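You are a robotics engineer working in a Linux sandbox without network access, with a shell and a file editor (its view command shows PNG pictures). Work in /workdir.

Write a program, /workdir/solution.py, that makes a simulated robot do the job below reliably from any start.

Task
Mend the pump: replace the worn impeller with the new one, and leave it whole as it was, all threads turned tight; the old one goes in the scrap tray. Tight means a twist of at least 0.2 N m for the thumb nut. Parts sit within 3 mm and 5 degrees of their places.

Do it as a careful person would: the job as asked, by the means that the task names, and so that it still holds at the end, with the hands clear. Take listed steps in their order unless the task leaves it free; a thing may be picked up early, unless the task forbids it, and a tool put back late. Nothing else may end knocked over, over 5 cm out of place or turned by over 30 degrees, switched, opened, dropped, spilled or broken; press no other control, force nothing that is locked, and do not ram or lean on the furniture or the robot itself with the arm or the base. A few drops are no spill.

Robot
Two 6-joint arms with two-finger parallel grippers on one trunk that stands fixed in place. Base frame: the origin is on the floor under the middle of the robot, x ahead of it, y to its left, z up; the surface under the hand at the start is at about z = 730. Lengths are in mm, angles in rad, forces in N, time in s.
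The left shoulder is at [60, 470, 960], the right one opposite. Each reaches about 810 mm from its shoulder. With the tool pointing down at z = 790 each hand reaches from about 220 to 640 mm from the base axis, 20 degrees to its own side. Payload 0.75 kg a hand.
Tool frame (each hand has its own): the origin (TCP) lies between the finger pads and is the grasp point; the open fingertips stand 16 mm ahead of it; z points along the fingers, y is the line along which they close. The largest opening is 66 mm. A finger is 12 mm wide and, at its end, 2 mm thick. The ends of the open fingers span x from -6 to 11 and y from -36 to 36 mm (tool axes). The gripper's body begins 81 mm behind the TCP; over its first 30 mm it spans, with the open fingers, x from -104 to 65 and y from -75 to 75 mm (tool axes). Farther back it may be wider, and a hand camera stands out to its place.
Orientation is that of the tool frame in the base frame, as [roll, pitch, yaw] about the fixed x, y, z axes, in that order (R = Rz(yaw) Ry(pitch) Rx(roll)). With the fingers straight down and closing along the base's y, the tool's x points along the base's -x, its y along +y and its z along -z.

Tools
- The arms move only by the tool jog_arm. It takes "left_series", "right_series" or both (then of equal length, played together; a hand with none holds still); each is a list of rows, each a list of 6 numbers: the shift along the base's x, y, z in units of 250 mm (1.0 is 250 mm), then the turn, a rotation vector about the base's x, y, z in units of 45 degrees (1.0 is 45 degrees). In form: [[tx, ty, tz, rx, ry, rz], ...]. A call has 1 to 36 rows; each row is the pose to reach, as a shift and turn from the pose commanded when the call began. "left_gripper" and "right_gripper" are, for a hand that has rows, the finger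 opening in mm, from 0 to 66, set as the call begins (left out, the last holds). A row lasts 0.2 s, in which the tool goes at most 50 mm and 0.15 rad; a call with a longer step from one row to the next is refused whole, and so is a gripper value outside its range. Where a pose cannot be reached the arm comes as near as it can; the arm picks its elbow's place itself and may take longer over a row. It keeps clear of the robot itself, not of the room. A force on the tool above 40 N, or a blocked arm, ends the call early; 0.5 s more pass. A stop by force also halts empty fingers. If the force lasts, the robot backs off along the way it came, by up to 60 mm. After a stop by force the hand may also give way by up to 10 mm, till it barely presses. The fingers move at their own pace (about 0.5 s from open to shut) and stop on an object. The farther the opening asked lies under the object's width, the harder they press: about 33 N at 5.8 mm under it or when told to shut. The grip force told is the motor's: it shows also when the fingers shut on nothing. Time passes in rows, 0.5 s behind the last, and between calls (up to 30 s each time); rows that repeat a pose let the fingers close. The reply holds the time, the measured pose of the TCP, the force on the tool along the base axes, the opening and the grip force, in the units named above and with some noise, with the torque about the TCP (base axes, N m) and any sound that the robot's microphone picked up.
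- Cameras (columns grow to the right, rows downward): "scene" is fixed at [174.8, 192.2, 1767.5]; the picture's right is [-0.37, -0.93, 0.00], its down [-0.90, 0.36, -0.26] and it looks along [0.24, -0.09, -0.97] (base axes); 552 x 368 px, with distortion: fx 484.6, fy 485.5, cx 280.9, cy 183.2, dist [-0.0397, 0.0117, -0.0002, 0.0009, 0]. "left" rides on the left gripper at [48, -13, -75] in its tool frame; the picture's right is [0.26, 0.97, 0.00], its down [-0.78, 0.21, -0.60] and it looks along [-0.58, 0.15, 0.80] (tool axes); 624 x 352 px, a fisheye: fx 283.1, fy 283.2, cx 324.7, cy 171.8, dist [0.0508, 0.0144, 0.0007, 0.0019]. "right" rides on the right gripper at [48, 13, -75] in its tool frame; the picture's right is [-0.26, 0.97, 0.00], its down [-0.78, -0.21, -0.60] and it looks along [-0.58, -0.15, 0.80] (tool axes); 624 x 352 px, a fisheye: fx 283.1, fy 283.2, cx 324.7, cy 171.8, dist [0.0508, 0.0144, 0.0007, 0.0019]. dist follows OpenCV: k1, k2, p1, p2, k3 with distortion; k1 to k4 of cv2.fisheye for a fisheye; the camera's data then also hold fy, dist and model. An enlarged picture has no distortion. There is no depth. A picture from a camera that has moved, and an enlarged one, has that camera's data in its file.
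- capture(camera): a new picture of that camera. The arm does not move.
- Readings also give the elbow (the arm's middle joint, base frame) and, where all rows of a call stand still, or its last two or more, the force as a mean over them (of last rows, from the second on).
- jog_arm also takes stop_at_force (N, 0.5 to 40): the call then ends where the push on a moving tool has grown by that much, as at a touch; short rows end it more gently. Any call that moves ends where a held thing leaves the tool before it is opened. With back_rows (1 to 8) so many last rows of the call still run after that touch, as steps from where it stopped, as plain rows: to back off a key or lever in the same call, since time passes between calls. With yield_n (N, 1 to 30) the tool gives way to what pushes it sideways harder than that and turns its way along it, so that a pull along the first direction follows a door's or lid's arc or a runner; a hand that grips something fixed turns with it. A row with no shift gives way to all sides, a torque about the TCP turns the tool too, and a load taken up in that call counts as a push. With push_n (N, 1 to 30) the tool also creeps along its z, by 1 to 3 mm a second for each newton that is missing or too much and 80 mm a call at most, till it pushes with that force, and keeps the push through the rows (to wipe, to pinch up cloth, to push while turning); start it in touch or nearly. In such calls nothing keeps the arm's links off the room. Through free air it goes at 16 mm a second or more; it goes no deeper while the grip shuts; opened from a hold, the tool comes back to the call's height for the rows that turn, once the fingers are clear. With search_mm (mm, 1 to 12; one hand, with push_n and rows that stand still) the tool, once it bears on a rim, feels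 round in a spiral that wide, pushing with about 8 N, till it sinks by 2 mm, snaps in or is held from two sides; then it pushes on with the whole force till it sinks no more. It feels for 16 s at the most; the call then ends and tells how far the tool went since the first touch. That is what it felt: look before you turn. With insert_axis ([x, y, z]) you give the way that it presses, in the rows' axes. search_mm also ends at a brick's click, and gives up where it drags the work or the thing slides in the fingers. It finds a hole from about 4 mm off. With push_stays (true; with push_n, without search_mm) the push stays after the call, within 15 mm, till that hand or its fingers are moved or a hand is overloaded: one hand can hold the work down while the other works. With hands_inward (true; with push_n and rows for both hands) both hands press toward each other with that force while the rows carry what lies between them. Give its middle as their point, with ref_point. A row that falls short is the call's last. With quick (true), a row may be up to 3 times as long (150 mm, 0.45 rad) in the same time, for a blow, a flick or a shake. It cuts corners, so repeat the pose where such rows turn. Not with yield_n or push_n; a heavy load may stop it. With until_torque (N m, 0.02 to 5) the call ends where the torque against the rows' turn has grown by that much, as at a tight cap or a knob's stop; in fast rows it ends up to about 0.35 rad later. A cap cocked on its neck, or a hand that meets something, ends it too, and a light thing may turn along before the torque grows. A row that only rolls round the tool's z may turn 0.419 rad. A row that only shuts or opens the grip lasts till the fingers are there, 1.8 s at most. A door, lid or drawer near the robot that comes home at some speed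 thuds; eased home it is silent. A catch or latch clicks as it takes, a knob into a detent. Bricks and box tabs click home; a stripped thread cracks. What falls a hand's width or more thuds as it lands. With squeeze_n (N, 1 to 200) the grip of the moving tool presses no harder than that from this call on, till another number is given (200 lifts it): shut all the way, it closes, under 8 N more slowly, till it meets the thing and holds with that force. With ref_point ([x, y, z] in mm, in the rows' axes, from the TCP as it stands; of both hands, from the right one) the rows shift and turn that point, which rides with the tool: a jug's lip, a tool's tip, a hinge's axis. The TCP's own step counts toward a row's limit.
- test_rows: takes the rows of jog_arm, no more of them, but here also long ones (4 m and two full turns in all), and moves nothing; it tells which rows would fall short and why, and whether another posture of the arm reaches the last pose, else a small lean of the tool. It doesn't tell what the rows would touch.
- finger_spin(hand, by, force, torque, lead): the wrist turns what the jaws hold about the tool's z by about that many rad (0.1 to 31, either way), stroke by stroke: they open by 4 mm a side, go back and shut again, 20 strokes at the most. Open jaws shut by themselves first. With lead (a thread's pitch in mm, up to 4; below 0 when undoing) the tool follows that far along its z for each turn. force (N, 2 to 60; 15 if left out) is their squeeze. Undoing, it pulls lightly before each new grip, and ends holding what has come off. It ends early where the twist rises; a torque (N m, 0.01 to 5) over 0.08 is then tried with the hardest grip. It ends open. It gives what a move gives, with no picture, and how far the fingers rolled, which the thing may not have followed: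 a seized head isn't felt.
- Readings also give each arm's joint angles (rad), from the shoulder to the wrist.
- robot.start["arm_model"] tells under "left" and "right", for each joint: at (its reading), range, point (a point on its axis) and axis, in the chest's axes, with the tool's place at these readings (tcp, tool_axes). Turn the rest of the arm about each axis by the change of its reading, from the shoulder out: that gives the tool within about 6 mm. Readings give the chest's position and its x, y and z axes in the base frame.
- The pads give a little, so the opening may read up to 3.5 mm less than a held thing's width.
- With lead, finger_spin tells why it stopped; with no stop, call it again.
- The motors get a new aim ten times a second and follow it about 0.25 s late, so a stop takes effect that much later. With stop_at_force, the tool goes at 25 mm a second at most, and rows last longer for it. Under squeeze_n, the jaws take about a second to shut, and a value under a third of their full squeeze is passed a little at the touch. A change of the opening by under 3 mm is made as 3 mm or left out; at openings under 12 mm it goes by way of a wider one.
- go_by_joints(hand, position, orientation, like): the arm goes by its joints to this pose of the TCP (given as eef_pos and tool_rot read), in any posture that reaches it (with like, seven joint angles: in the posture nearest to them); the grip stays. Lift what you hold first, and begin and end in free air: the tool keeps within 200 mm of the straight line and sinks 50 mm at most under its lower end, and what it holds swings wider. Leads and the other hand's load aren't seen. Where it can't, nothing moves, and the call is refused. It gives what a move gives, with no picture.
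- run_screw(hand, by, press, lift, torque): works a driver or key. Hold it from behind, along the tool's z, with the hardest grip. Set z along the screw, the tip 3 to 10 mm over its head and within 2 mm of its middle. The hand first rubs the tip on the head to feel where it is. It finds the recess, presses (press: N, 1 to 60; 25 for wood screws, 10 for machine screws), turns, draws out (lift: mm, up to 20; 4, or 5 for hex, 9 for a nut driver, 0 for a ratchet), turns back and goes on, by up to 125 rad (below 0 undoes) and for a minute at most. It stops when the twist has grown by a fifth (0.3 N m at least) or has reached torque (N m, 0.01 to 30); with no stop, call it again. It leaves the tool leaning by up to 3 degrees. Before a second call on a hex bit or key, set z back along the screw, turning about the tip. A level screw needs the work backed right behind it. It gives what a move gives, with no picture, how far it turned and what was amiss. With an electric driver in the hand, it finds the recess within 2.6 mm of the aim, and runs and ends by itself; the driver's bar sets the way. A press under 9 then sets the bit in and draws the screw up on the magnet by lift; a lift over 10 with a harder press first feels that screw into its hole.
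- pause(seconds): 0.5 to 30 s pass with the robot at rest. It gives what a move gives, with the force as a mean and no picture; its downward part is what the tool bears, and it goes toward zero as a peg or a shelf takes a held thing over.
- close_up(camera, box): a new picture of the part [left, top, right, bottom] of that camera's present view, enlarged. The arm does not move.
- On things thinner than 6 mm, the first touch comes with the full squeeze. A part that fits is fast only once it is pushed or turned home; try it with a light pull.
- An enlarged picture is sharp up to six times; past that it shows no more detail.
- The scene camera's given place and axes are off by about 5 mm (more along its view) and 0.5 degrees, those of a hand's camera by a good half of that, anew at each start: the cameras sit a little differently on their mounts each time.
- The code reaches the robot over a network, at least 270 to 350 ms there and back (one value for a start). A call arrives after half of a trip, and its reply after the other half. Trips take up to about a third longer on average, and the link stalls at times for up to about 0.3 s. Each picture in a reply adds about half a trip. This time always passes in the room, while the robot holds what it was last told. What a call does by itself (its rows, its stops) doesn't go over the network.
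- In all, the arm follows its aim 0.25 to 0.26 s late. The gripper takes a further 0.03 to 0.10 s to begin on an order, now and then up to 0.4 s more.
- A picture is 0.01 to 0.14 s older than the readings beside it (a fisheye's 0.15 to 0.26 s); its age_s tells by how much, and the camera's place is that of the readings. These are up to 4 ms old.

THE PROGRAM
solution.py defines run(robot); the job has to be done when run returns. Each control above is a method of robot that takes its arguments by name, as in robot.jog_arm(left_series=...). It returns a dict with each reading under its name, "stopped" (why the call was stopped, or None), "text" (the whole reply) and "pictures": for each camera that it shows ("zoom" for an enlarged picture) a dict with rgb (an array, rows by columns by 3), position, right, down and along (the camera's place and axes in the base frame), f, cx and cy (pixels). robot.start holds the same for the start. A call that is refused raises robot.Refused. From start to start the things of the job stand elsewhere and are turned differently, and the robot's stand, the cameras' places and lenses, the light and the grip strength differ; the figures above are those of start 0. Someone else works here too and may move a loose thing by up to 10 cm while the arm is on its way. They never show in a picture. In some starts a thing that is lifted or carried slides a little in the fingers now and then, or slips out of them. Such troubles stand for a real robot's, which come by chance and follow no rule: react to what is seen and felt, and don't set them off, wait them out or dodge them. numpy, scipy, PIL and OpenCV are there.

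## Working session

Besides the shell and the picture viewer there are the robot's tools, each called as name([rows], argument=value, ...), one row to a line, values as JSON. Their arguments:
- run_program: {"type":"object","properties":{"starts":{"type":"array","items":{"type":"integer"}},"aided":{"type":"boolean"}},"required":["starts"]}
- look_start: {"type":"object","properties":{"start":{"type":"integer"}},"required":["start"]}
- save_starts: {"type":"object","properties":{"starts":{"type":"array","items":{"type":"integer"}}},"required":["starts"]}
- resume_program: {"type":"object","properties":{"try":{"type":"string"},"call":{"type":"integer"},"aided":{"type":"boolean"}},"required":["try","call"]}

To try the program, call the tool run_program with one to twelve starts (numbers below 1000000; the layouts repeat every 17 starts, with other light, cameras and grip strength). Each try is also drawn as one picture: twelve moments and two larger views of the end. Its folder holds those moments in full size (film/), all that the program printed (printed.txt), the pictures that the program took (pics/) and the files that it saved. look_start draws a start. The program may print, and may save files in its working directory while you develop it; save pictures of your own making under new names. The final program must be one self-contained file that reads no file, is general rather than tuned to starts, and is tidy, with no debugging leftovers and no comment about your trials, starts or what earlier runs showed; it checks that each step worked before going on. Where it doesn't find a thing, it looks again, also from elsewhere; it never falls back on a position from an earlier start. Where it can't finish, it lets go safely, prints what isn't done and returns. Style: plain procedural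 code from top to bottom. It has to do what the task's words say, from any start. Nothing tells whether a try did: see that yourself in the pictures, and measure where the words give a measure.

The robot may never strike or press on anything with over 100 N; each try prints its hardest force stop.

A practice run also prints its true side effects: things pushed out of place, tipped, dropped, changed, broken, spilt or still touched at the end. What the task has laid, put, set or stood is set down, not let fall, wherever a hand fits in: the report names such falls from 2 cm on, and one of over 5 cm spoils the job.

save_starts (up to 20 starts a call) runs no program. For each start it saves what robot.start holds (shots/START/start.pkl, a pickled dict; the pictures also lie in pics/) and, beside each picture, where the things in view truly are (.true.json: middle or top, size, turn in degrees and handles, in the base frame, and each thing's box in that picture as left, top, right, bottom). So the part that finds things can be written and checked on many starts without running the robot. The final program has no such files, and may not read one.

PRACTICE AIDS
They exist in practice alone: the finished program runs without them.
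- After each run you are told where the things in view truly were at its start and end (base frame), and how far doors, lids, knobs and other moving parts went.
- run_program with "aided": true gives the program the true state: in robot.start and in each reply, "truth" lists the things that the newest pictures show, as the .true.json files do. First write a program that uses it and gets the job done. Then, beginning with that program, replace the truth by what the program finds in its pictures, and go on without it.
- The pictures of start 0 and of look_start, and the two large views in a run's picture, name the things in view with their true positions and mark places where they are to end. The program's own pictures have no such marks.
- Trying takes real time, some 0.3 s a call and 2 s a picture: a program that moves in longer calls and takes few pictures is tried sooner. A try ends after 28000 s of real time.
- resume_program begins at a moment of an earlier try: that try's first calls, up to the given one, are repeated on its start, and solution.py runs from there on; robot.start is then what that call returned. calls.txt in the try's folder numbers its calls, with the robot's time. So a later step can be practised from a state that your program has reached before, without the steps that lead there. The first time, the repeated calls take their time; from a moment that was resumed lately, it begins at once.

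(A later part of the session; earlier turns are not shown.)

run_program(starts=[188,189,190,191,192,193,194,195], aided=true)

```text
start 188: the program ran to its end; ended at 1658 s after 708 calls; force stops 0; side effects: none; picture: runs/065_start188/film.png
truly, at the start (base frame, mm): new impeller middle [470.0, -142.0, 753.0], turned 120.0 degrees; pump cover middle [429.0, 130.0, 852.0], turned -90.0 degrees; inlet strainer middle [429.0, 130.0, 863.0], turned -90.0 degrees; thumb nut middle [429.0, 196.0, 858.0], turned -90.0 degrees; thumb nut middle [429.0, 64.0, 858.0], turned -90.0 degrees; scrap tray top [339.0, -140.0, 746.0], turned -90.0 degrees; coolant pump middle [436.0, 130.0, 802.0], turned -90.0 degrees; scrap tray middle [339.0, -140.0, 754.0], turned -90.0 degrees; pump board middle [409.0, 130.0, 742.0], turned -90.0 degrees
truly, at the end (base frame, mm): new impeller middle [470.0, -142.0, 753.0], turned 121.0 degrees; pump cover middle [429.0, 130.0, 852.0], turned -90.0 degrees; inlet strainer middle [429.0, 130.0, 863.0], turned -90.0 degrees; thumb nut middle [429.0, 196.0, 858.0], turned -90.0 degrees; thumb nut middle [363.0, 307.0, 750.0], turned 15.0 degrees; scrap tray top [339.0, -140.0, 746.0], turned -90.0 degrees
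at [-3. 88. 13.] tilt 13
at [-76. -72.  22.] tilt 155
at [-11. 106.  14.] tilt 178
at [-41. 114.  12.] tilt 178
at [-70. -46.  13.] tilt 40
at [17. 90. 15.] tilt 39
at [-56. -72.  18.] tilt 0
at [ -2. -97.  15.] tilt 178
Trouble: the left arm fell short: out of reach.
at [-81.  -7.  10.] tilt 0
at [-15.  74.  18.] tilt 0
at [22. 70. 17.] tilt 0

start 189: the program ran to its end; ended at 1569 s after 648 calls; force stops 0; side effects: none; picture: runs/065_start189/film.png
truly, at the start (base frame, mm): new impeller middle [617.0, -195.0, 753.0], turned 136.0 degrees; pump cover middle [529.0, 130.0, 852.0], turned -90.0 degrees; inlet strainer middle [529.0, 130.0, 863.0], turned -90.0 degrees; thumb nut middle [529.0, 196.0, 858.0], turned -90.0 degrees; thumb nut middle [529.0, 64.0, 858.0], turned -90.0 degrees; scrap tray top [439.0, -140.0, 746.0], turned -90.0 degrees; scrap tray middle [439.0, -140.0, 754.0], turned -90.0 degrees; coolant pump middle [536.0, 130.0, 802.0], turned -90.0 degrees; pump board middle [509.0, 130.0, 742.0], turned -90.0 degrees
truly, at the end (base frame, mm): new impeller middle [617.0, -195.0, 753.0], turned 136.0 degrees; pump cover middle [529.0, 129.0, 852.0], turned -90.0 degrees; inlet strainer middle [529.0, 129.0, 863.0], turned -90.0 degrees; thumb nut middle [529.0, 195.0, 858.0], turned -90.0 degrees; thumb nut middle [678.0, 37.0, 743.0], turned -96.0 degrees; scrap tray top [439.0, -140.0, 746.0], turned -90.0 degrees
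at [-72. -46.  15.] tilt 40
at [  9. 111.  12.] tilt 178
at [27. 92. 11.] tilt 37
at [-23.  92.  11.] tilt 11
at [  46. -113.  127.] tilt 135
Trouble: the right thumb nut is not where it was.
at [127. 164.  22.] tilt 89
at [-45. -52.  18.] tilt 0
at [ 70. 108.   5.] tilt 36
at [147. -90.   4.] tilt 86
Trouble: the left arm fell short: out of reach.
Trouble: the left arm fell short: out of reach.
Trouble: the left arm fell short: out of reach.
Trouble: the left arm fell short: out of reach.
Trouble: the left arm fell short: out of reach.
Trouble: the left arm fell short: out of reach.
Trouble: the left arm fell short: out of reach.
Trouble: the left arm fell short: out of reach.
FAILED

start 190: the program ran to its end; ended at 1639 s after 726 calls; force stops 0; side effects: none; picture: runs/065_start190/film.png
truly, at the start (base frame, mm): new impeller middle [624.0, -146.0, 752.0], turned -8.0 degrees; pump cover middle [479.0, 130.0, 852.0], turned -90.0 degrees; inlet strainer middle [479.0, 130.0, 863.0], turned -90.0 degrees; thumb nut middle [479.0, 196.0, 858.0], turned -90.0 degrees; thumb nut middle [479.0, 64.0, 858.0], turned -90.0 degrees; scrap tray top [480.0, -37.0, 746.0], turned 93.0 degrees; coolant pump middle [486.0, 130.0, 802.0], turned -90.0 degrees; pump board middle [459.0, 130.0, 742.0], turned -90.0 degrees; scrap tray middle [480.0, -37.0, 754.0], turned 93.0 degrees
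truly, at the end (base frame, mm): new impeller middle [624.0, -146.0, 752.0], turned -8.0 degrees; pump cover middle [479.0, 130.0, 852.0], turned -90.0 degrees; inlet strainer middle [479.0, 130.0, 863.0], turned -90.0 degrees; thumb nut middle [479.0, 196.0, 858.0], turned -90.0 degrees; thumb nut middle [403.0, 312.0, 750.0], turned 77.0 degrees; scrap tray top [480.0, -37.0, 746.0], turned 93.0 degrees
Trouble: the right thumb nut is not where it was.
at [  2. 125.  13.] tilt 178
at [-105.   -2.   14.] tilt 39
at [ 56. 112.  14.] tilt 178
at [-39. -60.  18.] tilt 0
at [-16. 146.  15.] tilt 178
Trouble: the right thumb nut slipped out of the fingers.
at [ 2. 90. 13.] tilt 39
at [11. 94. 10.] tilt 0
at [ 5. 79. 19.] tilt 0
at [-19.  88.  12.] tilt 12
at [-19.  71.  18.] tilt 0
at [-50. -67.  19.] tilt 34

start 191: the program ran to its end; ended at 730 s after 309 calls; force stops 0; side effects: none; picture: runs/065_start191/film.png
truly, at the start (base frame, mm): new impeller middle [446.0, -21.0, 753.0], turned -179.0 degrees; pump cover middle [429.0, 130.0, 852.0], turned -90.0 degrees; inlet strainer middle [429.0, 130.0, 863.0], turned -90.0 degrees; thumb nut middle [429.0, 196.0, 858.0], turned -90.0 degrees; thumb nut middle [429.0, 64.0, 858.0], turned -90.0 degrees; scrap tray top [339.0, -140.0, 746.0], turned -90.0 degrees; scrap tray middle [339.0, -140.0, 754.0], turned -90.0 degrees; coolant pump middle [436.0, 130.0, 802.0], turned -90.0 degrees; pump board middle [409.0, 130.0, 742.0], turned -90.0 degrees
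truly, at the end (base frame, mm): new impeller middle [446.0, -21.0, 753.0], turned -179.0 degrees; pump cover middle [486.0, 435.0, 754.0], turned -90.0 degrees; inlet strainer middle [352.0, 435.0, 759.0], turned -90.0 degrees; hub cap middle [396.0, 79.0, 759.0], turned -36.0 degrees; thumb nut middle [431.0, 308.0, 750.0], turned -171.0 degrees; thumb nut middle [363.0, 310.0, 750.0], turned -153.0 degrees; worn impeller middle [430.0, 130.0, 831.0], turned -90.0 degrees; scrap tray top [339.0, -140.0, 746.0], turned -90.0 degrees
at [ -6.   0. 112.] tilt 149
Trouble: the hub cap is not where it was.
Trouble: the hub cap is not where it was.
Trouble: the hub cap is not where it was.
Trouble: the hub cap is not where it was.
Trouble: the hub cap is not where it was.
Trouble: the hub cap is not where it was.
Trouble: the hub cap is not where it was.
Trouble: the hub cap is not where it was.
FAILED

start 192: the program ran to its end; ended at 1540 s after 668 calls; force stops 0; side effects: none; picture: runs/065_start192/film.png
truly, at the start (base frame, mm): new impeller middle [538.0, -184.0, 753.0], turned 43.0 degrees; pump cover middle [429.0, 130.0, 852.0], turned -90.0 degrees; inlet strainer middle [429.0, 130.0, 863.0], turned -90.0 degrees; thumb nut middle [429.0, 196.0, 858.0], turned -90.0 degrees; thumb nut middle [429.0, 64.0, 858.0], turned -90.0 degrees; scrap tray top [339.0, -140.0, 746.0], turned -90.0 degrees; coolant pump middle [436.0, 130.0, 802.0], turned -90.0 degrees; scrap tray middle [339.0, -140.0, 754.0], turned -90.0 degrees; pump board middle [409.0, 130.0, 742.0], turned -90.0 degrees; leaflet middle [713.0, 110.0, 863.0], turned -86.0 degrees
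truly, at the end (base frame, mm): new impeller middle [538.0, -184.0, 753.0], turned 43.0 degrees; pump cover middle [429.0, 129.0, 852.0], turned -90.0 degrees; inlet strainer middle [429.0, 129.0, 863.0], turned -90.0 degrees; thumb nut middle [429.0, 195.0, 858.0], turned -90.0 degrees; thumb nut middle [429.0, 309.0, 750.0], turned -161.0 degrees; scrap tray top [339.0, -140.0, 746.0], turned -90.0 degrees
at [31. 91. 12.] tilt 13
at [ 2. 74. 21.] tilt 178
at [ 63. 108.  13.] tilt 178
at [-8. 86. 16.] tilt 98
at [-9. 93.  7.] tilt 95
at [47. 67. 18.] tilt 0
at [ 1. 90. 15.] tilt 39
at [-1. 66. 17.] tilt 0
at [39. 68. 18.] tilt 0
at [-3. 90. 14.] tilt 41
at [  2. 154.   9.] tilt 0

start 193: the program ran to its end; ended at 2200 s after 906 calls; force stops 0; side effects: none; picture: runs/065_start193/film.png
truly, at the start (base frame, mm): new impeller middle [474.0, -146.0, 753.0], turned 95.0 degrees; pump cover middle [429.0, 130.0, 852.0], turned -90.0 degrees; inlet strainer middle [429.0, 130.0, 863.0], turned -90.0 degrees; thumb nut middle [429.0, 196.0, 858.0], turned -90.0 degrees; thumb nut middle [429.0, 64.0, 858.0], turned -90.0 degrees; scrap tray top [339.0, -140.0, 746.0], turned -90.0 degrees; coolant pump middle [436.0, 130.0, 802.0], turned -90.0 degrees; scrap tray middle [339.0, -140.0, 754.0], turned -90.0 degrees; pump board middle [409.0, 130.0, 742.0], turned -90.0 degrees; leaflet middle [707.0, 215.0, 863.0], turned -87.0 degrees
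truly, at the end (base frame, mm): new impeller middle [474.0, -146.0, 753.0], turned 95.0 degrees; pump cover middle [429.0, 129.0, 852.0], turned -90.0 degrees; inlet strainer middle [429.0, 129.0, 863.0], turned -90.0 degrees; thumb nut middle [429.0, 195.0, 858.0], turned -90.0 degrees; thumb nut middle [360.0, 314.0, 750.0], turned 153.0 degrees
at [ 37. 137.  14.] tilt 37
at [-65. 127.   9.] tilt 92
at [ -44. -102.   13.] tilt 89
at [-14.  91.  12.] tilt 11
at [ -41. -121.   14.] tilt 178
at [-93. -71.  13.] tilt 178
at [-12. 112.  13.] tilt 178
at [-36.  70.  18.] tilt 0
at [ 45. -77. 128.] tilt 14
Trouble: the right thumb nut is not where it was.
at [ -11. -126.   15.] tilt 178
at [19. 92. 15.] tilt 38

start 194: the program ran to its end; ended at 1680 s after 648 calls; force stops 0; side effects: pump nut on the floor; picture: runs/065_start194/film.png
truly, at the start (base frame, mm): new impeller middle [442.0, -59.0, 753.0], turned -92.0 degrees; pump cover middle [479.0, 80.0, 852.0], turned -90.0 degrees; inlet strainer middle [479.0, 80.0, 863.0], turned -90.0 degrees; thumb nut middle [479.0, 146.0, 858.0], turned -90.0 degrees; thumb nut middle [479.0, 14.0, 858.0], turned -90.0 degrees; scrap tray top [389.0, -190.0, 746.0], turned -90.0 degrees; coolant pump middle [486.0, 80.0, 802.0], turned -90.0 degrees; scrap tray middle [389.0, -190.0, 754.0], turned -90.0 degrees; pump board middle [459.0, 80.0, 742.0], turned -90.0 degrees
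truly, at the end (base frame, mm): new impeller middle [442.0, -59.0, 753.0], turned -92.0 degrees; pump cover middle [479.0, 79.0, 852.0], turned -90.0 degrees; inlet strainer middle [479.0, 79.0, 863.0], turned -90.0 degrees; thumb nut middle [479.0, 145.0, 858.0], turned -90.0 degrees; scrap tray top [389.0, -190.0, 746.0], turned -90.0 degrees
Trouble: the right thumb nut is not where it was.
at [-36.  60.  19.] tilt 0
at [-14. 124.  12.] tilt 179
at [-17.  91.  14.] tilt 40
at [-94. -49. 133.] tilt 43
Trouble: the right thumb nut is not where it was.
Trouble: the right thumb nut is not where it was.
Trouble: the right thumb nut is not where it was.
Trouble: the right thumb nut is not where it was.
Trouble: the right thumb nut is not where it was.
Trouble: the right thumb nut is not to be found.
Trouble: the right thumb nut is not where it was.
Trouble: the right thumb nut is not where it was.
FAILED

start 195: the program ran to its end; ended at 1839 s after 744 calls; force stops 0; side effects: none; picture: runs/065_start195/film.png
truly, at the start (base frame, mm): new impeller middle [505.0, -166.0, 753.0], turned -71.0 degrees; pump cover middle [429.0, 130.0, 852.0], turned -90.0 degrees; inlet strainer middle [429.0, 130.0, 863.0], turned -90.0 degrees; thumb nut middle [429.0, 196.0, 858.0], turned -90.0 degrees; thumb nut middle [429.0, 64.0, 858.0], turned -90.0 degrees; scrap tray top [339.0, -140.0, 746.0], turned -90.0 degrees; scrap tray middle [339.0, -140.0, 754.0], turned -90.0 degrees; coolant pump middle [436.0, 130.0, 802.0], turned -90.0 degrees; pump board middle [409.0, 130.0, 742.0], turned -90.0 degrees; leaflet middle [698.0, 161.0, 863.0], turned -94.0 degrees
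truly, at the end (base frame, mm): new impeller middle [505.0, -166.0, 753.0], turned -71.0 degrees; pump cover middle [429.0, 130.0, 852.0], turned -90.0 degrees; inlet strainer middle [429.0, 130.0, 863.0], turned -90.0 degrees; thumb nut middle [429.0, 196.0, 858.0], turned -90.0 degrees; thumb nut middle [361.0, 314.0, 750.0], turned 107.0 degrees; scrap tray top [339.0, -140.0, 746.0], turned -90.0 degrees
at [ -2. 107.  14.] tilt 178
Trouble: the right thumb nut slipped out of the fingers.
setup the right thumb nut slipped out of the fingers
at [  13. -174.   89.] tilt 21
Trouble: the right thumb nut is not where it was.
Trouble: the right thumb nut is not where it was.
at [37. 75. 18.] tilt 0
Trouble: the left arm fell short: out of reach.
at [ 36. 116.  13.] tilt 178
at [-24. -68.  19.] tilt 0
Trouble: the left arm fell short: out of reach.
Trouble: the left arm fell short: out of reach.
Trouble: the left arm fell short: out of reach.
Trouble: the left arm fell short: out of reach.
at [-48. -77.  19.] tilt 0
at [-44. -72.  23.] tilt 171
at [ -9. 122.  12.] tilt 178
setup the right thumb nut slipped out of the fingers
at [-57. 193.  12.] tilt 40
at [37. 61. 18.] tilt 5
at [-46. -60.  23.] tilt 38
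```

```bash
cd /workdir; ls; wc -l src/*; awk 'length>120' src/p*.py; ls runs | tail -15
```

```text
dev
dev2
final_050.py
final_062.py
pics
runs
shots
solution.py
src
src_old1
src_old10
src_old11
src_old12
src_old2
src_old3
src_old4
src_old5
src_old6
src_old7
src_old8
src_old9
start0
v.png
v2.png
   92 src/p1_geometry.py
   90 src/p2_solids.py
  226 src/p3_things.py
  182 src/p4_vision.py
  240 src/p5_arms.py
  318 src/p6_looking.py
  519 src/p7_handling.py
  150 src/p8_job.py
 1817 total
062_start3007
062_start3008
062_start3009
062_start3010
062_start3011
062_start3012
064_start3010
065_start188
065_start189
065_start190
065_start191
065_start192
065_start193
065_start194
065_start195
```

```bash
cd /workdir; cat src/p1*.py src/p2*.py src/p3*.py
```

```text
"""Mends the coolant pump: opens it, swaps the impeller, and builds it up again.

Lengths are in mm and angles in rad. A pose is a 4 x 4 matrix. Things are found by fitting
the edges of simple solid models to the pictures; the same fits calibrate each arm.
"""
from itertools import product
from types import SimpleNamespace as Record

import cv2
import numpy as np
from scipy.optimize import least_squares
from scipy.spatial import ConvexHull, cKDTree

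UP = np.array([0.0, 0.0, 1.0])


def altered(record, **changes):
    return Record(**{**vars(record), **changes})


# ---------------------------------------------------------------- poses

def rotation(vector):
    return cv2.Rodrigues(np.array(vector, float))[0]


def rotation_vector(matrix):
    skew = np.array([matrix[2, 1] - matrix[1, 2], matrix[0, 2] - matrix[2, 0], matrix[1, 0] - matrix[0, 1]]) / 2
    return skew if np.trace(matrix) > 2.9999 else cv2.Rodrigues(np.array(matrix))[0].ravel()


def make_pose(position=(0, 0, 0), axes=np.eye(3)):
    pose = np.eye(4)
    pose[:3, :3], pose[:3, 3] = axes, position
    return pose


def upright(position, heading=0.0):
    return make_pose(position, rotation(heading * UP))


def heading_of(pose):
    return np.arctan2(pose[1, 0] - pose[0, 1], pose[0, 0] + pose[1, 1])


def tilt_of(pose):
    return np.arccos(min(pose[2, 2], 1.0))


def inverse(pose):
    return make_pose(-pose[:3, 3] @ pose[:3, :3], pose[:3, :3].T)


def carried(pose, points):
    return np.asarray(points, float) @ pose[:3, :3].T + pose[:3, 3]


def nudged(pose, change):
    """The pose shifted by change[:3] and turned about its own origin by change[3:]."""
    return make_pose(pose[:3, 3] + change[:3], rotation(change[3:]) @ pose[:3, :3])


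def raised(pose, height):
    return make_pose(pose[:3, 3] + height * UP, pose[:3, :3])


def backed(pose, distance):
    return pose @ make_pose(-distance * UP)


def difference(goal, pose):
    """The change that nudges pose into goal."""
    return np.r_[goal[:3, 3] - pose[:3, 3], rotation_vector(goal[:3, :3] @ pose[:3, :3].T)]


def length(vectors):
    return np.linalg.norm(vectors, axis=-1)


def unit(vectors):
    return vectors / (length(vectors)[..., None] + 1e-12)


def wrapped(angle):
    return (angle + np.pi) % (2 * np.pi) - np.pi


def circle(radius, count, first=0.0):
    angles = first + np.arange(count) * 2 * np.pi / count
    return radius * np.c_[np.cos(angles), np.sin(angles)]


# ---------------------------------------------------------------- solids and rays

def tube(radius, low, high, colour, hole=0.0, at=(0, 0), edges=True, shade=0.6):
    """An upright tube or disc; shade says how bright its flank looks beside its top."""
    return Record(planes=None, radius=radius, low=low, high=high, hole=hole, at=np.array(at, float),
                  colour=colour, edges=edges, shade=shade)


def hull(points, colour=None):
    """A convex solid. One without a colour only hides what lies behind it."""
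    planes = np.unique(ConvexHull(points).equations.round(5), axis=0)
    return Record(planes=planes, colour=colour, edges=False, shade=0.6)


def box(x, y, z, colour=None, edges=True):
    solid = hull([(a, b, c) for a in x for b in y for c in z], colour)
    solid.corners = np.array([(x[0], y[0]), (x[1], y[0]), (x[1], y[1]), (x[0], y[1])], float)
    solid.low, solid.high, solid.edges = z[0], z[1], edges and colour is not None
    return solid


def first_hit(solid, eye, rays):
    """How far each ray goes till it meets the solid, and whether it meets a level face."""
    with np.errstate(all="ignore"):
        if solid.planes is not None:
            slope = rays @ solid.planes[:, :3].T
            reach = -(solid.planes[:, :3] @ eye + solid.planes[:, 3]) / slope
            entries = np.where(slope < 0, reach, -np.inf)
            enter, leave = entries.max(1), np.where(slope >= 0, reach, np.inf).min(1)
            level = np.abs(solid.planes[entries.argmax(1), 2]) > 0.9
        else:
            offset = eye[:2] - solid.at
            square, along = (rays[:, :2] ** 2).sum(1), rays[:, :2] @ offset
            outer, inner = (np.sqrt(along ** 2 - square * (offset @ offset - radius ** 2))
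                            for radius in (solid.radius, solid.hole))
            faces = np.array([solid.low - eye[2], solid.high - eye[2]])[:, None] / rays[:, 2]
            enter = np.maximum(faces.min(0), (-along - outer) / square)
            leave = np.minimum(faces.max(0), (-along + outer) / square)
            enter = np.where(np.abs(enter * square + along) < inner, (-along + inner) / square, enter)
            level = enter == faces.min(0)
        return np.where((enter < leave) & (enter > 0), enter, np.inf), level


def cast(things, eye, rays):
    """The distance and the expected colour along each ray; NaN where the colour is unknown."""
    nearest, colours = np.full(len(rays), np.inf), np.full((len(rays), 3), np.nan)
    for thing in things:
        local_eye, local_rays = carried(inverse(thing.pose), eye), rays @ thing.pose[:3, :3]
        for solid in thing.solids:
            distance, level = first_hit(solid, local_eye, local_rays)
            closer = distance < nearest
            nearest[closer] = distance[closer]
            colours[closer] = np.outer(np.where(level[closer], 1.0, solid.shade), solid.colour or [np.nan] * 3)
    return nearest, colours


def line_points(start, end, count):
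    """Rows of a point on the line and the line's direction."""
    start, end = np.array(start, float), np.array(end, float)
    points = start + np.outer((np.arange(count) + 0.5) / count, end - start)
    return np.c_[points, np.tile(unit(end - start), (count, 1))]


def outline(solids, eye):
    """Rows of point and direction on all edges of the solids, and on their flanks as seen from the eye."""
    rows = []
    for solid in (solid for solid in solids if solid.edges):
        if solid.planes is not None:
            for start, end in zip(solid.corners, np.roll(solid.corners, -1, 0)):
                count = int(np.clip(length(end - start) / 3, 2, 30))
                rows += [line_points([*start, z], [*end, z], count) for z in (solid.low, solid.high)]
            continue
        rims, view = [(solid.radius, solid.high), (solid.hole, solid.high)], eye[:2] - solid.at
        if solid.high - solid.low > 0.5:
            rims += [(solid.radius, solid.low), (solid.hole, solid.low)]
        elif abs(eye[2] - solid.high) < 0.3 * length(view):
            continue
        for radius, z in rims:
            if radius:
                ring = circle(1, 4 if radius < 2.5 else 20 if radius < 7 else 40 if radius < 22 else 72)
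                level = np.ones(len(ring))
                rows.append(np.c_[solid.at + radius * ring, z * level, -ring[:, 1], ring[:, 0], 0 * level])
        if length(view) > 1.05 * solid.radius and solid.high - solid.low > 5:
            for side in (1, -1):
                angle = np.arctan2(view[1], view[0]) + side * np.arccos(solid.radius / length(view))
                flank = solid.at + circle(solid.radius, 1, angle)[0]
                rows.append(line_points([*flank, solid.low], [*flank, solid.high], 6))
    return np.vstack(rows)


# ---------------------------------------------------------------- the things of the job

WOOD, GREEN, BRASS, GREY = (205, 175, 125), (45, 85, 68), (215, 160, 45), (180, 178, 180)
DARK, STEEL, MESH, RED = (55, 53, 55), (225, 222, 218), (150, 148, 142), (165, 40, 38)
BROWN, SHADED_BRASS, BLUE = (105, 68, 45), (120, 88, 28), (88, 108, 135)
DULL_STEEL, SHADED_STEEL = (135, 130, 130), (95, 93, 93)
TABLE_TOP, BOARD_TOP = 730.0, 742.0
BOARD_ENDS = np.array([(-180, 140), (-400, 400)])
TABLE_EDGE = -215.0
STUD_SPACING = 66.0
STUD_TOP = 120.0
SHAFT_TOP = 108.0
NUT_TIGHT, NUT_FREE = 108.0, 114.0
LEAFLET = [(165 + 0.35 * z, y, z) for y in range(-260, 261, 40) for z in range(0, 261, 20)]


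def make_thing(name, solids, radius, face, headings=1, shiny=False):
    """A thing's origin is the middle of its foot, and face the height of what shows most from above.

    headings says at how many turns, within half a circle, it has to be looked for.
    """
    return Record(name=name, solids=solids, radius=radius, face=face, headings=headings, shiny=shiny,
                  pose=None, seat=None, seated=False, heavy=False, rolls=False)


def make_part(thing, seat, entry, width, pinch, seated=True, heavy=False):
    """A part of the pump: its foot meets its guide at the height entry; it is gripped at the height pinch.

    One with a tall body can roll on its side.
    """
    return altered(thing, seat=make_pose(seat), seated=seated, entry=entry, width=width, pinch=pinch, heavy=heavy,
                   rolls=thing.solids[0].high > thing.solids[0].radius)


def has_ears(thing):
    return thing.seat is not None and thing.headings > 1


def is_small(thing):
    return thing.radius < 30


def is_overturned(part):
    return tilt_of(part.pose) > (0.5 if is_small(part) else 1.0)


def is_on_pump(part):
    return part.pose[2, 3] > BOARD_TOP + 50


def is_on_back(part):
    return tilt_of(part.pose) > 2.0 and not is_small(part)


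def middle_of(part):
    return carried(part.pose, part.face / 2 * UP)


def make_pump():
    solids = [box((-59.6, 59.6), (-79.5, 79.5), (0, 8.3), GREEN), tube(50, 8, 75, GREEN, edges=False),
              tube(55.8, 74, 98, GREEN, 46.2), tube(46.2, 74, 76, SHADED_STEEL, edges=False),
              tube(4, 76, SHAFT_TOP - 0.8, DULL_STEEL, edges=False, shade=0.9),
              tube(3.2, SHAFT_TOP - 0.1, SHAFT_TOP, STEEL),
              box((-68, -30), (-27, 27), (18, 62)), box((30, 82), (-44, -16), (74, 102)),
              box((55, 65), (-245, -235), (0, 16))]
    for side in (1, -1):
        solids += [box((-12, 12), (side * 50, side * 78), (84, 98), GREEN, False),
                   tube(3, 98, STUD_TOP - 0.8, DULL_STEEL, at=(0, side * STUD_SPACING), shade=0.9),
                   tube(2.1, STUD_TOP - 0.1, STUD_TOP, STEEL, at=(0, side * STUD_SPACING))]
        for end in (1, -1):
            solids += [tube(4.7, 8.3, 11.8, STEEL, at=(end * 48, side * 68)),
                       box((end * 43, end * 68), (side * 80.5, side * 88), (0, 12)),
                       box((end * 60.5, end * 68), (side * 62, side * 88), (0, 12))]
    return make_thing("pump", solids, 75, 110, 8)


def make_impeller(name, colour, seated):
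    solids = [tube(40, 0, 3, colour, 4.5), tube(10, 5, 22, colour, 4.5)]
    return make_part(make_thing(name, solids, 44, 5), (0, 0, 78), SHAFT_TOP, 20, 18.5, seated, heavy=True)


def make_cap():
    solids = [tube(9.05, 0, 12, STEEL), tube(7, 13.9, 14, STEEL)]
    return make_part(make_thing("hub cap", solids, 12, 12, shiny=True), (0, 0, 100), SHAFT_TOP, 18, 8)


def make_cover():
    solids = [tube(55.9, 0, 5.8, GREY, 15.1), tube(21.8, 5.8, 24, GREY, 15.1)]
    for side in (1, -1):
        solids += [box((-10.9, 10.9), (side * 53, side * 77.8), (0, 5.8), GREY)]
    return make_part(make_thing("cover", solids, 62, 6, 12), (0, 0, 98), STUD_TOP, 44, 16, heavy=True)


def make_strainer():
    solids = [tube(26.9, 0, 32.7, DARK), tube(25.6, 0, 34, DARK, edges=False)]
    for side in (1, -1):
        solids += [box((-10.9, 10.9), (side * 24, side * 77.8), (0, 4), DARK)]
    for spot in [(0, 0), *circle(7, 6, np.radians(30)), *circle(13.5, 12), *circle(20, 18, np.radians(10))]:
        solids.append(tube(2.04, 34, 34.1, MESH, at=spot))
    return make_part(make_thing("strainer", solids, 58, 20, 12), (0, 0, 104), STUD_TOP, 54, 20)


def make_nut(name, side):
    solids = [tube(12.75, 6.6, 15.5, BRASS, shade=0.9), tube(7, 0, 6.6, BRASS, shade=0.9),
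              tube(3.4, 15.5, 16, SHADED_BRASS), tube(3.4, -0.1, 0, SHADED_BRASS)]
    return make_part(make_thing(name, solids, 15, 16), (0, side * STUD_SPACING, NUT_TIGHT), STUD_TOP, 26, 11.5)


def make_tray():
    solids = [box((-58, 58), (-53, 53), (0, 4), RED, False)]
    for side in (1, -1):
        for x, y in (((-57, 57), (side * 56, side * 60)), ((side * 61, side * 65), (-52, 52))):
            solids += [box(x, y, (23, 25), RED), box(np.multiply(x, 0.95), np.multiply(y, 0.95), (0, 23), RED)]
    for solid in solids:
        solid.shade = 0.9
    return make_thing("scrap tray", solids, 75, 20, 8)


def make_fingers(width):
    solids = []
    for side in (1, -1):
        corners = [(-4, -1, 18), (11, -1, 18), (-4, 4, 18), (11, 4, 18), (-32, 4, -70), (28, 4, -70),
                   (-32, 36, -50), (28, 36, -50), (-32, 50, -80), (40, 50, -80), (40, 50, -45)]
        solids.append(hull([(x, side * (width / 2 + y), z) for x, y, z in corners]))
    return make_thing("fingers", solids, 0, 0)


def finger_edges(view, fingers, others):
    """The outline of the wide open fingers, which stand dark against what is behind them."""
    lines = [((9.1, 35.86, 14), (17.1, 53.06, -26), 14), ((-1.8, 33.15, 14), (-17.25, 37.45, -29), 14),
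             ((7.15, 33, 16), (0.45, 33, 16), 8)]
    rows = np.vstack([line_points(np.multiply(start, side), np.multiply(end, side), count)
                      for side in ((1, 1, 1), (1, -1, 1)) for start, end, count in lines])
    inside = np.c_[np.full(len(rows), 3), 37 * np.sign(rows[:, 1]), np.zeros(len(rows))]
    pixels, ahead, inside = (project(view, carried(fingers.pose, points))
                             for points in (rows[:, :3], rows[:, :3] + 0.1 * rows[:, 3:], inside))
    normals = unit(ahead - pixels) @ [[0, -1], [1, 0]]
    normals *= np.sign(((pixels - inside) * normals).sum(1))[:, None]
    return Record(points=rows[:, :3], normals=normals, steps=np.tile([1.0, 0, 0], (len(rows), 1)))


def make_plane(height, colour):
    return Record(solids=[box((-2000, 2000), (-2000, 2000), (-1, 0), colour, False)], pose=upright(height * UP))


def make_ground(pump_pose):
    """The table and the board round the pump; while the pump's place is unknown, board everywhere."""
    wide, low = (-2000, 2000), TABLE_TOP - BOARD_TOP
    if pump_pose is None:
        return make_plane(TABLE_TOP, WOOD)
    return Record(solids=[box(wide, wide, (low - 1, low), BLUE, False), box(*BOARD_ENDS, (low, 0), WOOD, False)],
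                  pose=pump_pose)


def make_leaflet(pump_pose):
    """The space in which the leaflet leans behind the board."""
    return Record(solids=[hull([*LEAFLET, *np.add(LEAFLET, (200, 0, 0))])], pose=pump_pose)


def is_over_table(bench, pose):
    return bench.pump.pose is None or carried(inverse(bench.pump.pose), pose[:3, 3])[0] > TABLE_EDGE


def ground_level(bench, thing, position):
    """The height at which the thing would stand at this position."""
    if bench.pump.pose is None or thing.name == "pump":
        return BOARD_TOP
    place = carried(inverse(bench.pump.pose), position)[:2]
    return TABLE_TOP if length(place - np.clip(place, *BOARD_ENDS.T)) > 0.7 * thing.radius else BOARD_TOP


def make_bench(robot):
    """The arms and all things of the job, as they are before it."""
    bench = Record(robot=robot, left=make_arm(robot, "left"), right=make_arm(robot, "right"), ground=make_ground(None),
                   pump=make_pump(), tray=make_tray(), cap=make_cap(), cover=make_cover(), strainer=make_strainer(),
                   worn=make_impeller("worn impeller", BROWN, True), new=make_impeller("new impeller", BRASS, False),
                   nuts=[make_nut("right thumb nut", -1), make_nut("left thumb nut", 1)])
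    bench.arm, bench.missing = bench.left, None
    bench.parts = [bench.worn, bench.new, bench.cap, bench.cover, bench.strainer, *bench.nuts]
    return bench


def shifted_solid(solid, offset):
    moved = altered(solid, low=solid.low + offset[2], high=solid.high + offset[2])
    if solid.planes is None:
        moved.at = solid.at + offset[:2]
    else:
        moved.corners = solid.corners + offset[:2]
        moved.planes = np.c_[solid.planes[:, :3], solid.planes[:, 3] - solid.planes[:, :3] @ offset]
    return moved


def assembly(bench, but=None):
    """The pump with the parts that now sit on it, as one thing."""
    solids = bench.pump.solids + [shifted_solid(solid, part.seat[:3, 3]) for part in bench.parts
                                  if part.seated and part is not but for solid in part.solids]
    return altered(bench.pump, solids=solids)


def others(bench, thing):
    """All things with a known place but this one."""
    loose = [other for other in [bench.tray, *bench.parts] if not other.seated]
    whole = [] if thing.name == "pump" else [assembly(bench, thing)]
    return [other for other in whole + loose if other.pose is not None and other.name != thing.name]


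def put_pump(bench, pose):
    bench.pump.pose, bench.ground = pose, make_ground(pose)
    for part in bench.parts:
        if part.seated:
            part.pose = pose @ part.seat


def wall_points(thing):
    """Rings of points round each of the thing's solids, from its top downward."""
    rows = []
    for solid in thing.solids:
        if solid.planes is None:
            ring = solid.at + circle(solid.radius, 2 + int(0.8 * solid.radius))
        else:
            ring = np.vstack([np.linspace(start, end, 1 + int(length(end - start) / 8), endpoint=False)
                              for start, end in zip(solid.corners, np.roll(solid.corners, 1, 0))])
        rows += [np.c_[ring, np.full(len(ring), height)] for height in np.arange(solid.high, solid.low, -14)]
    return carried(thing.pose, np.vstack(rows))
```

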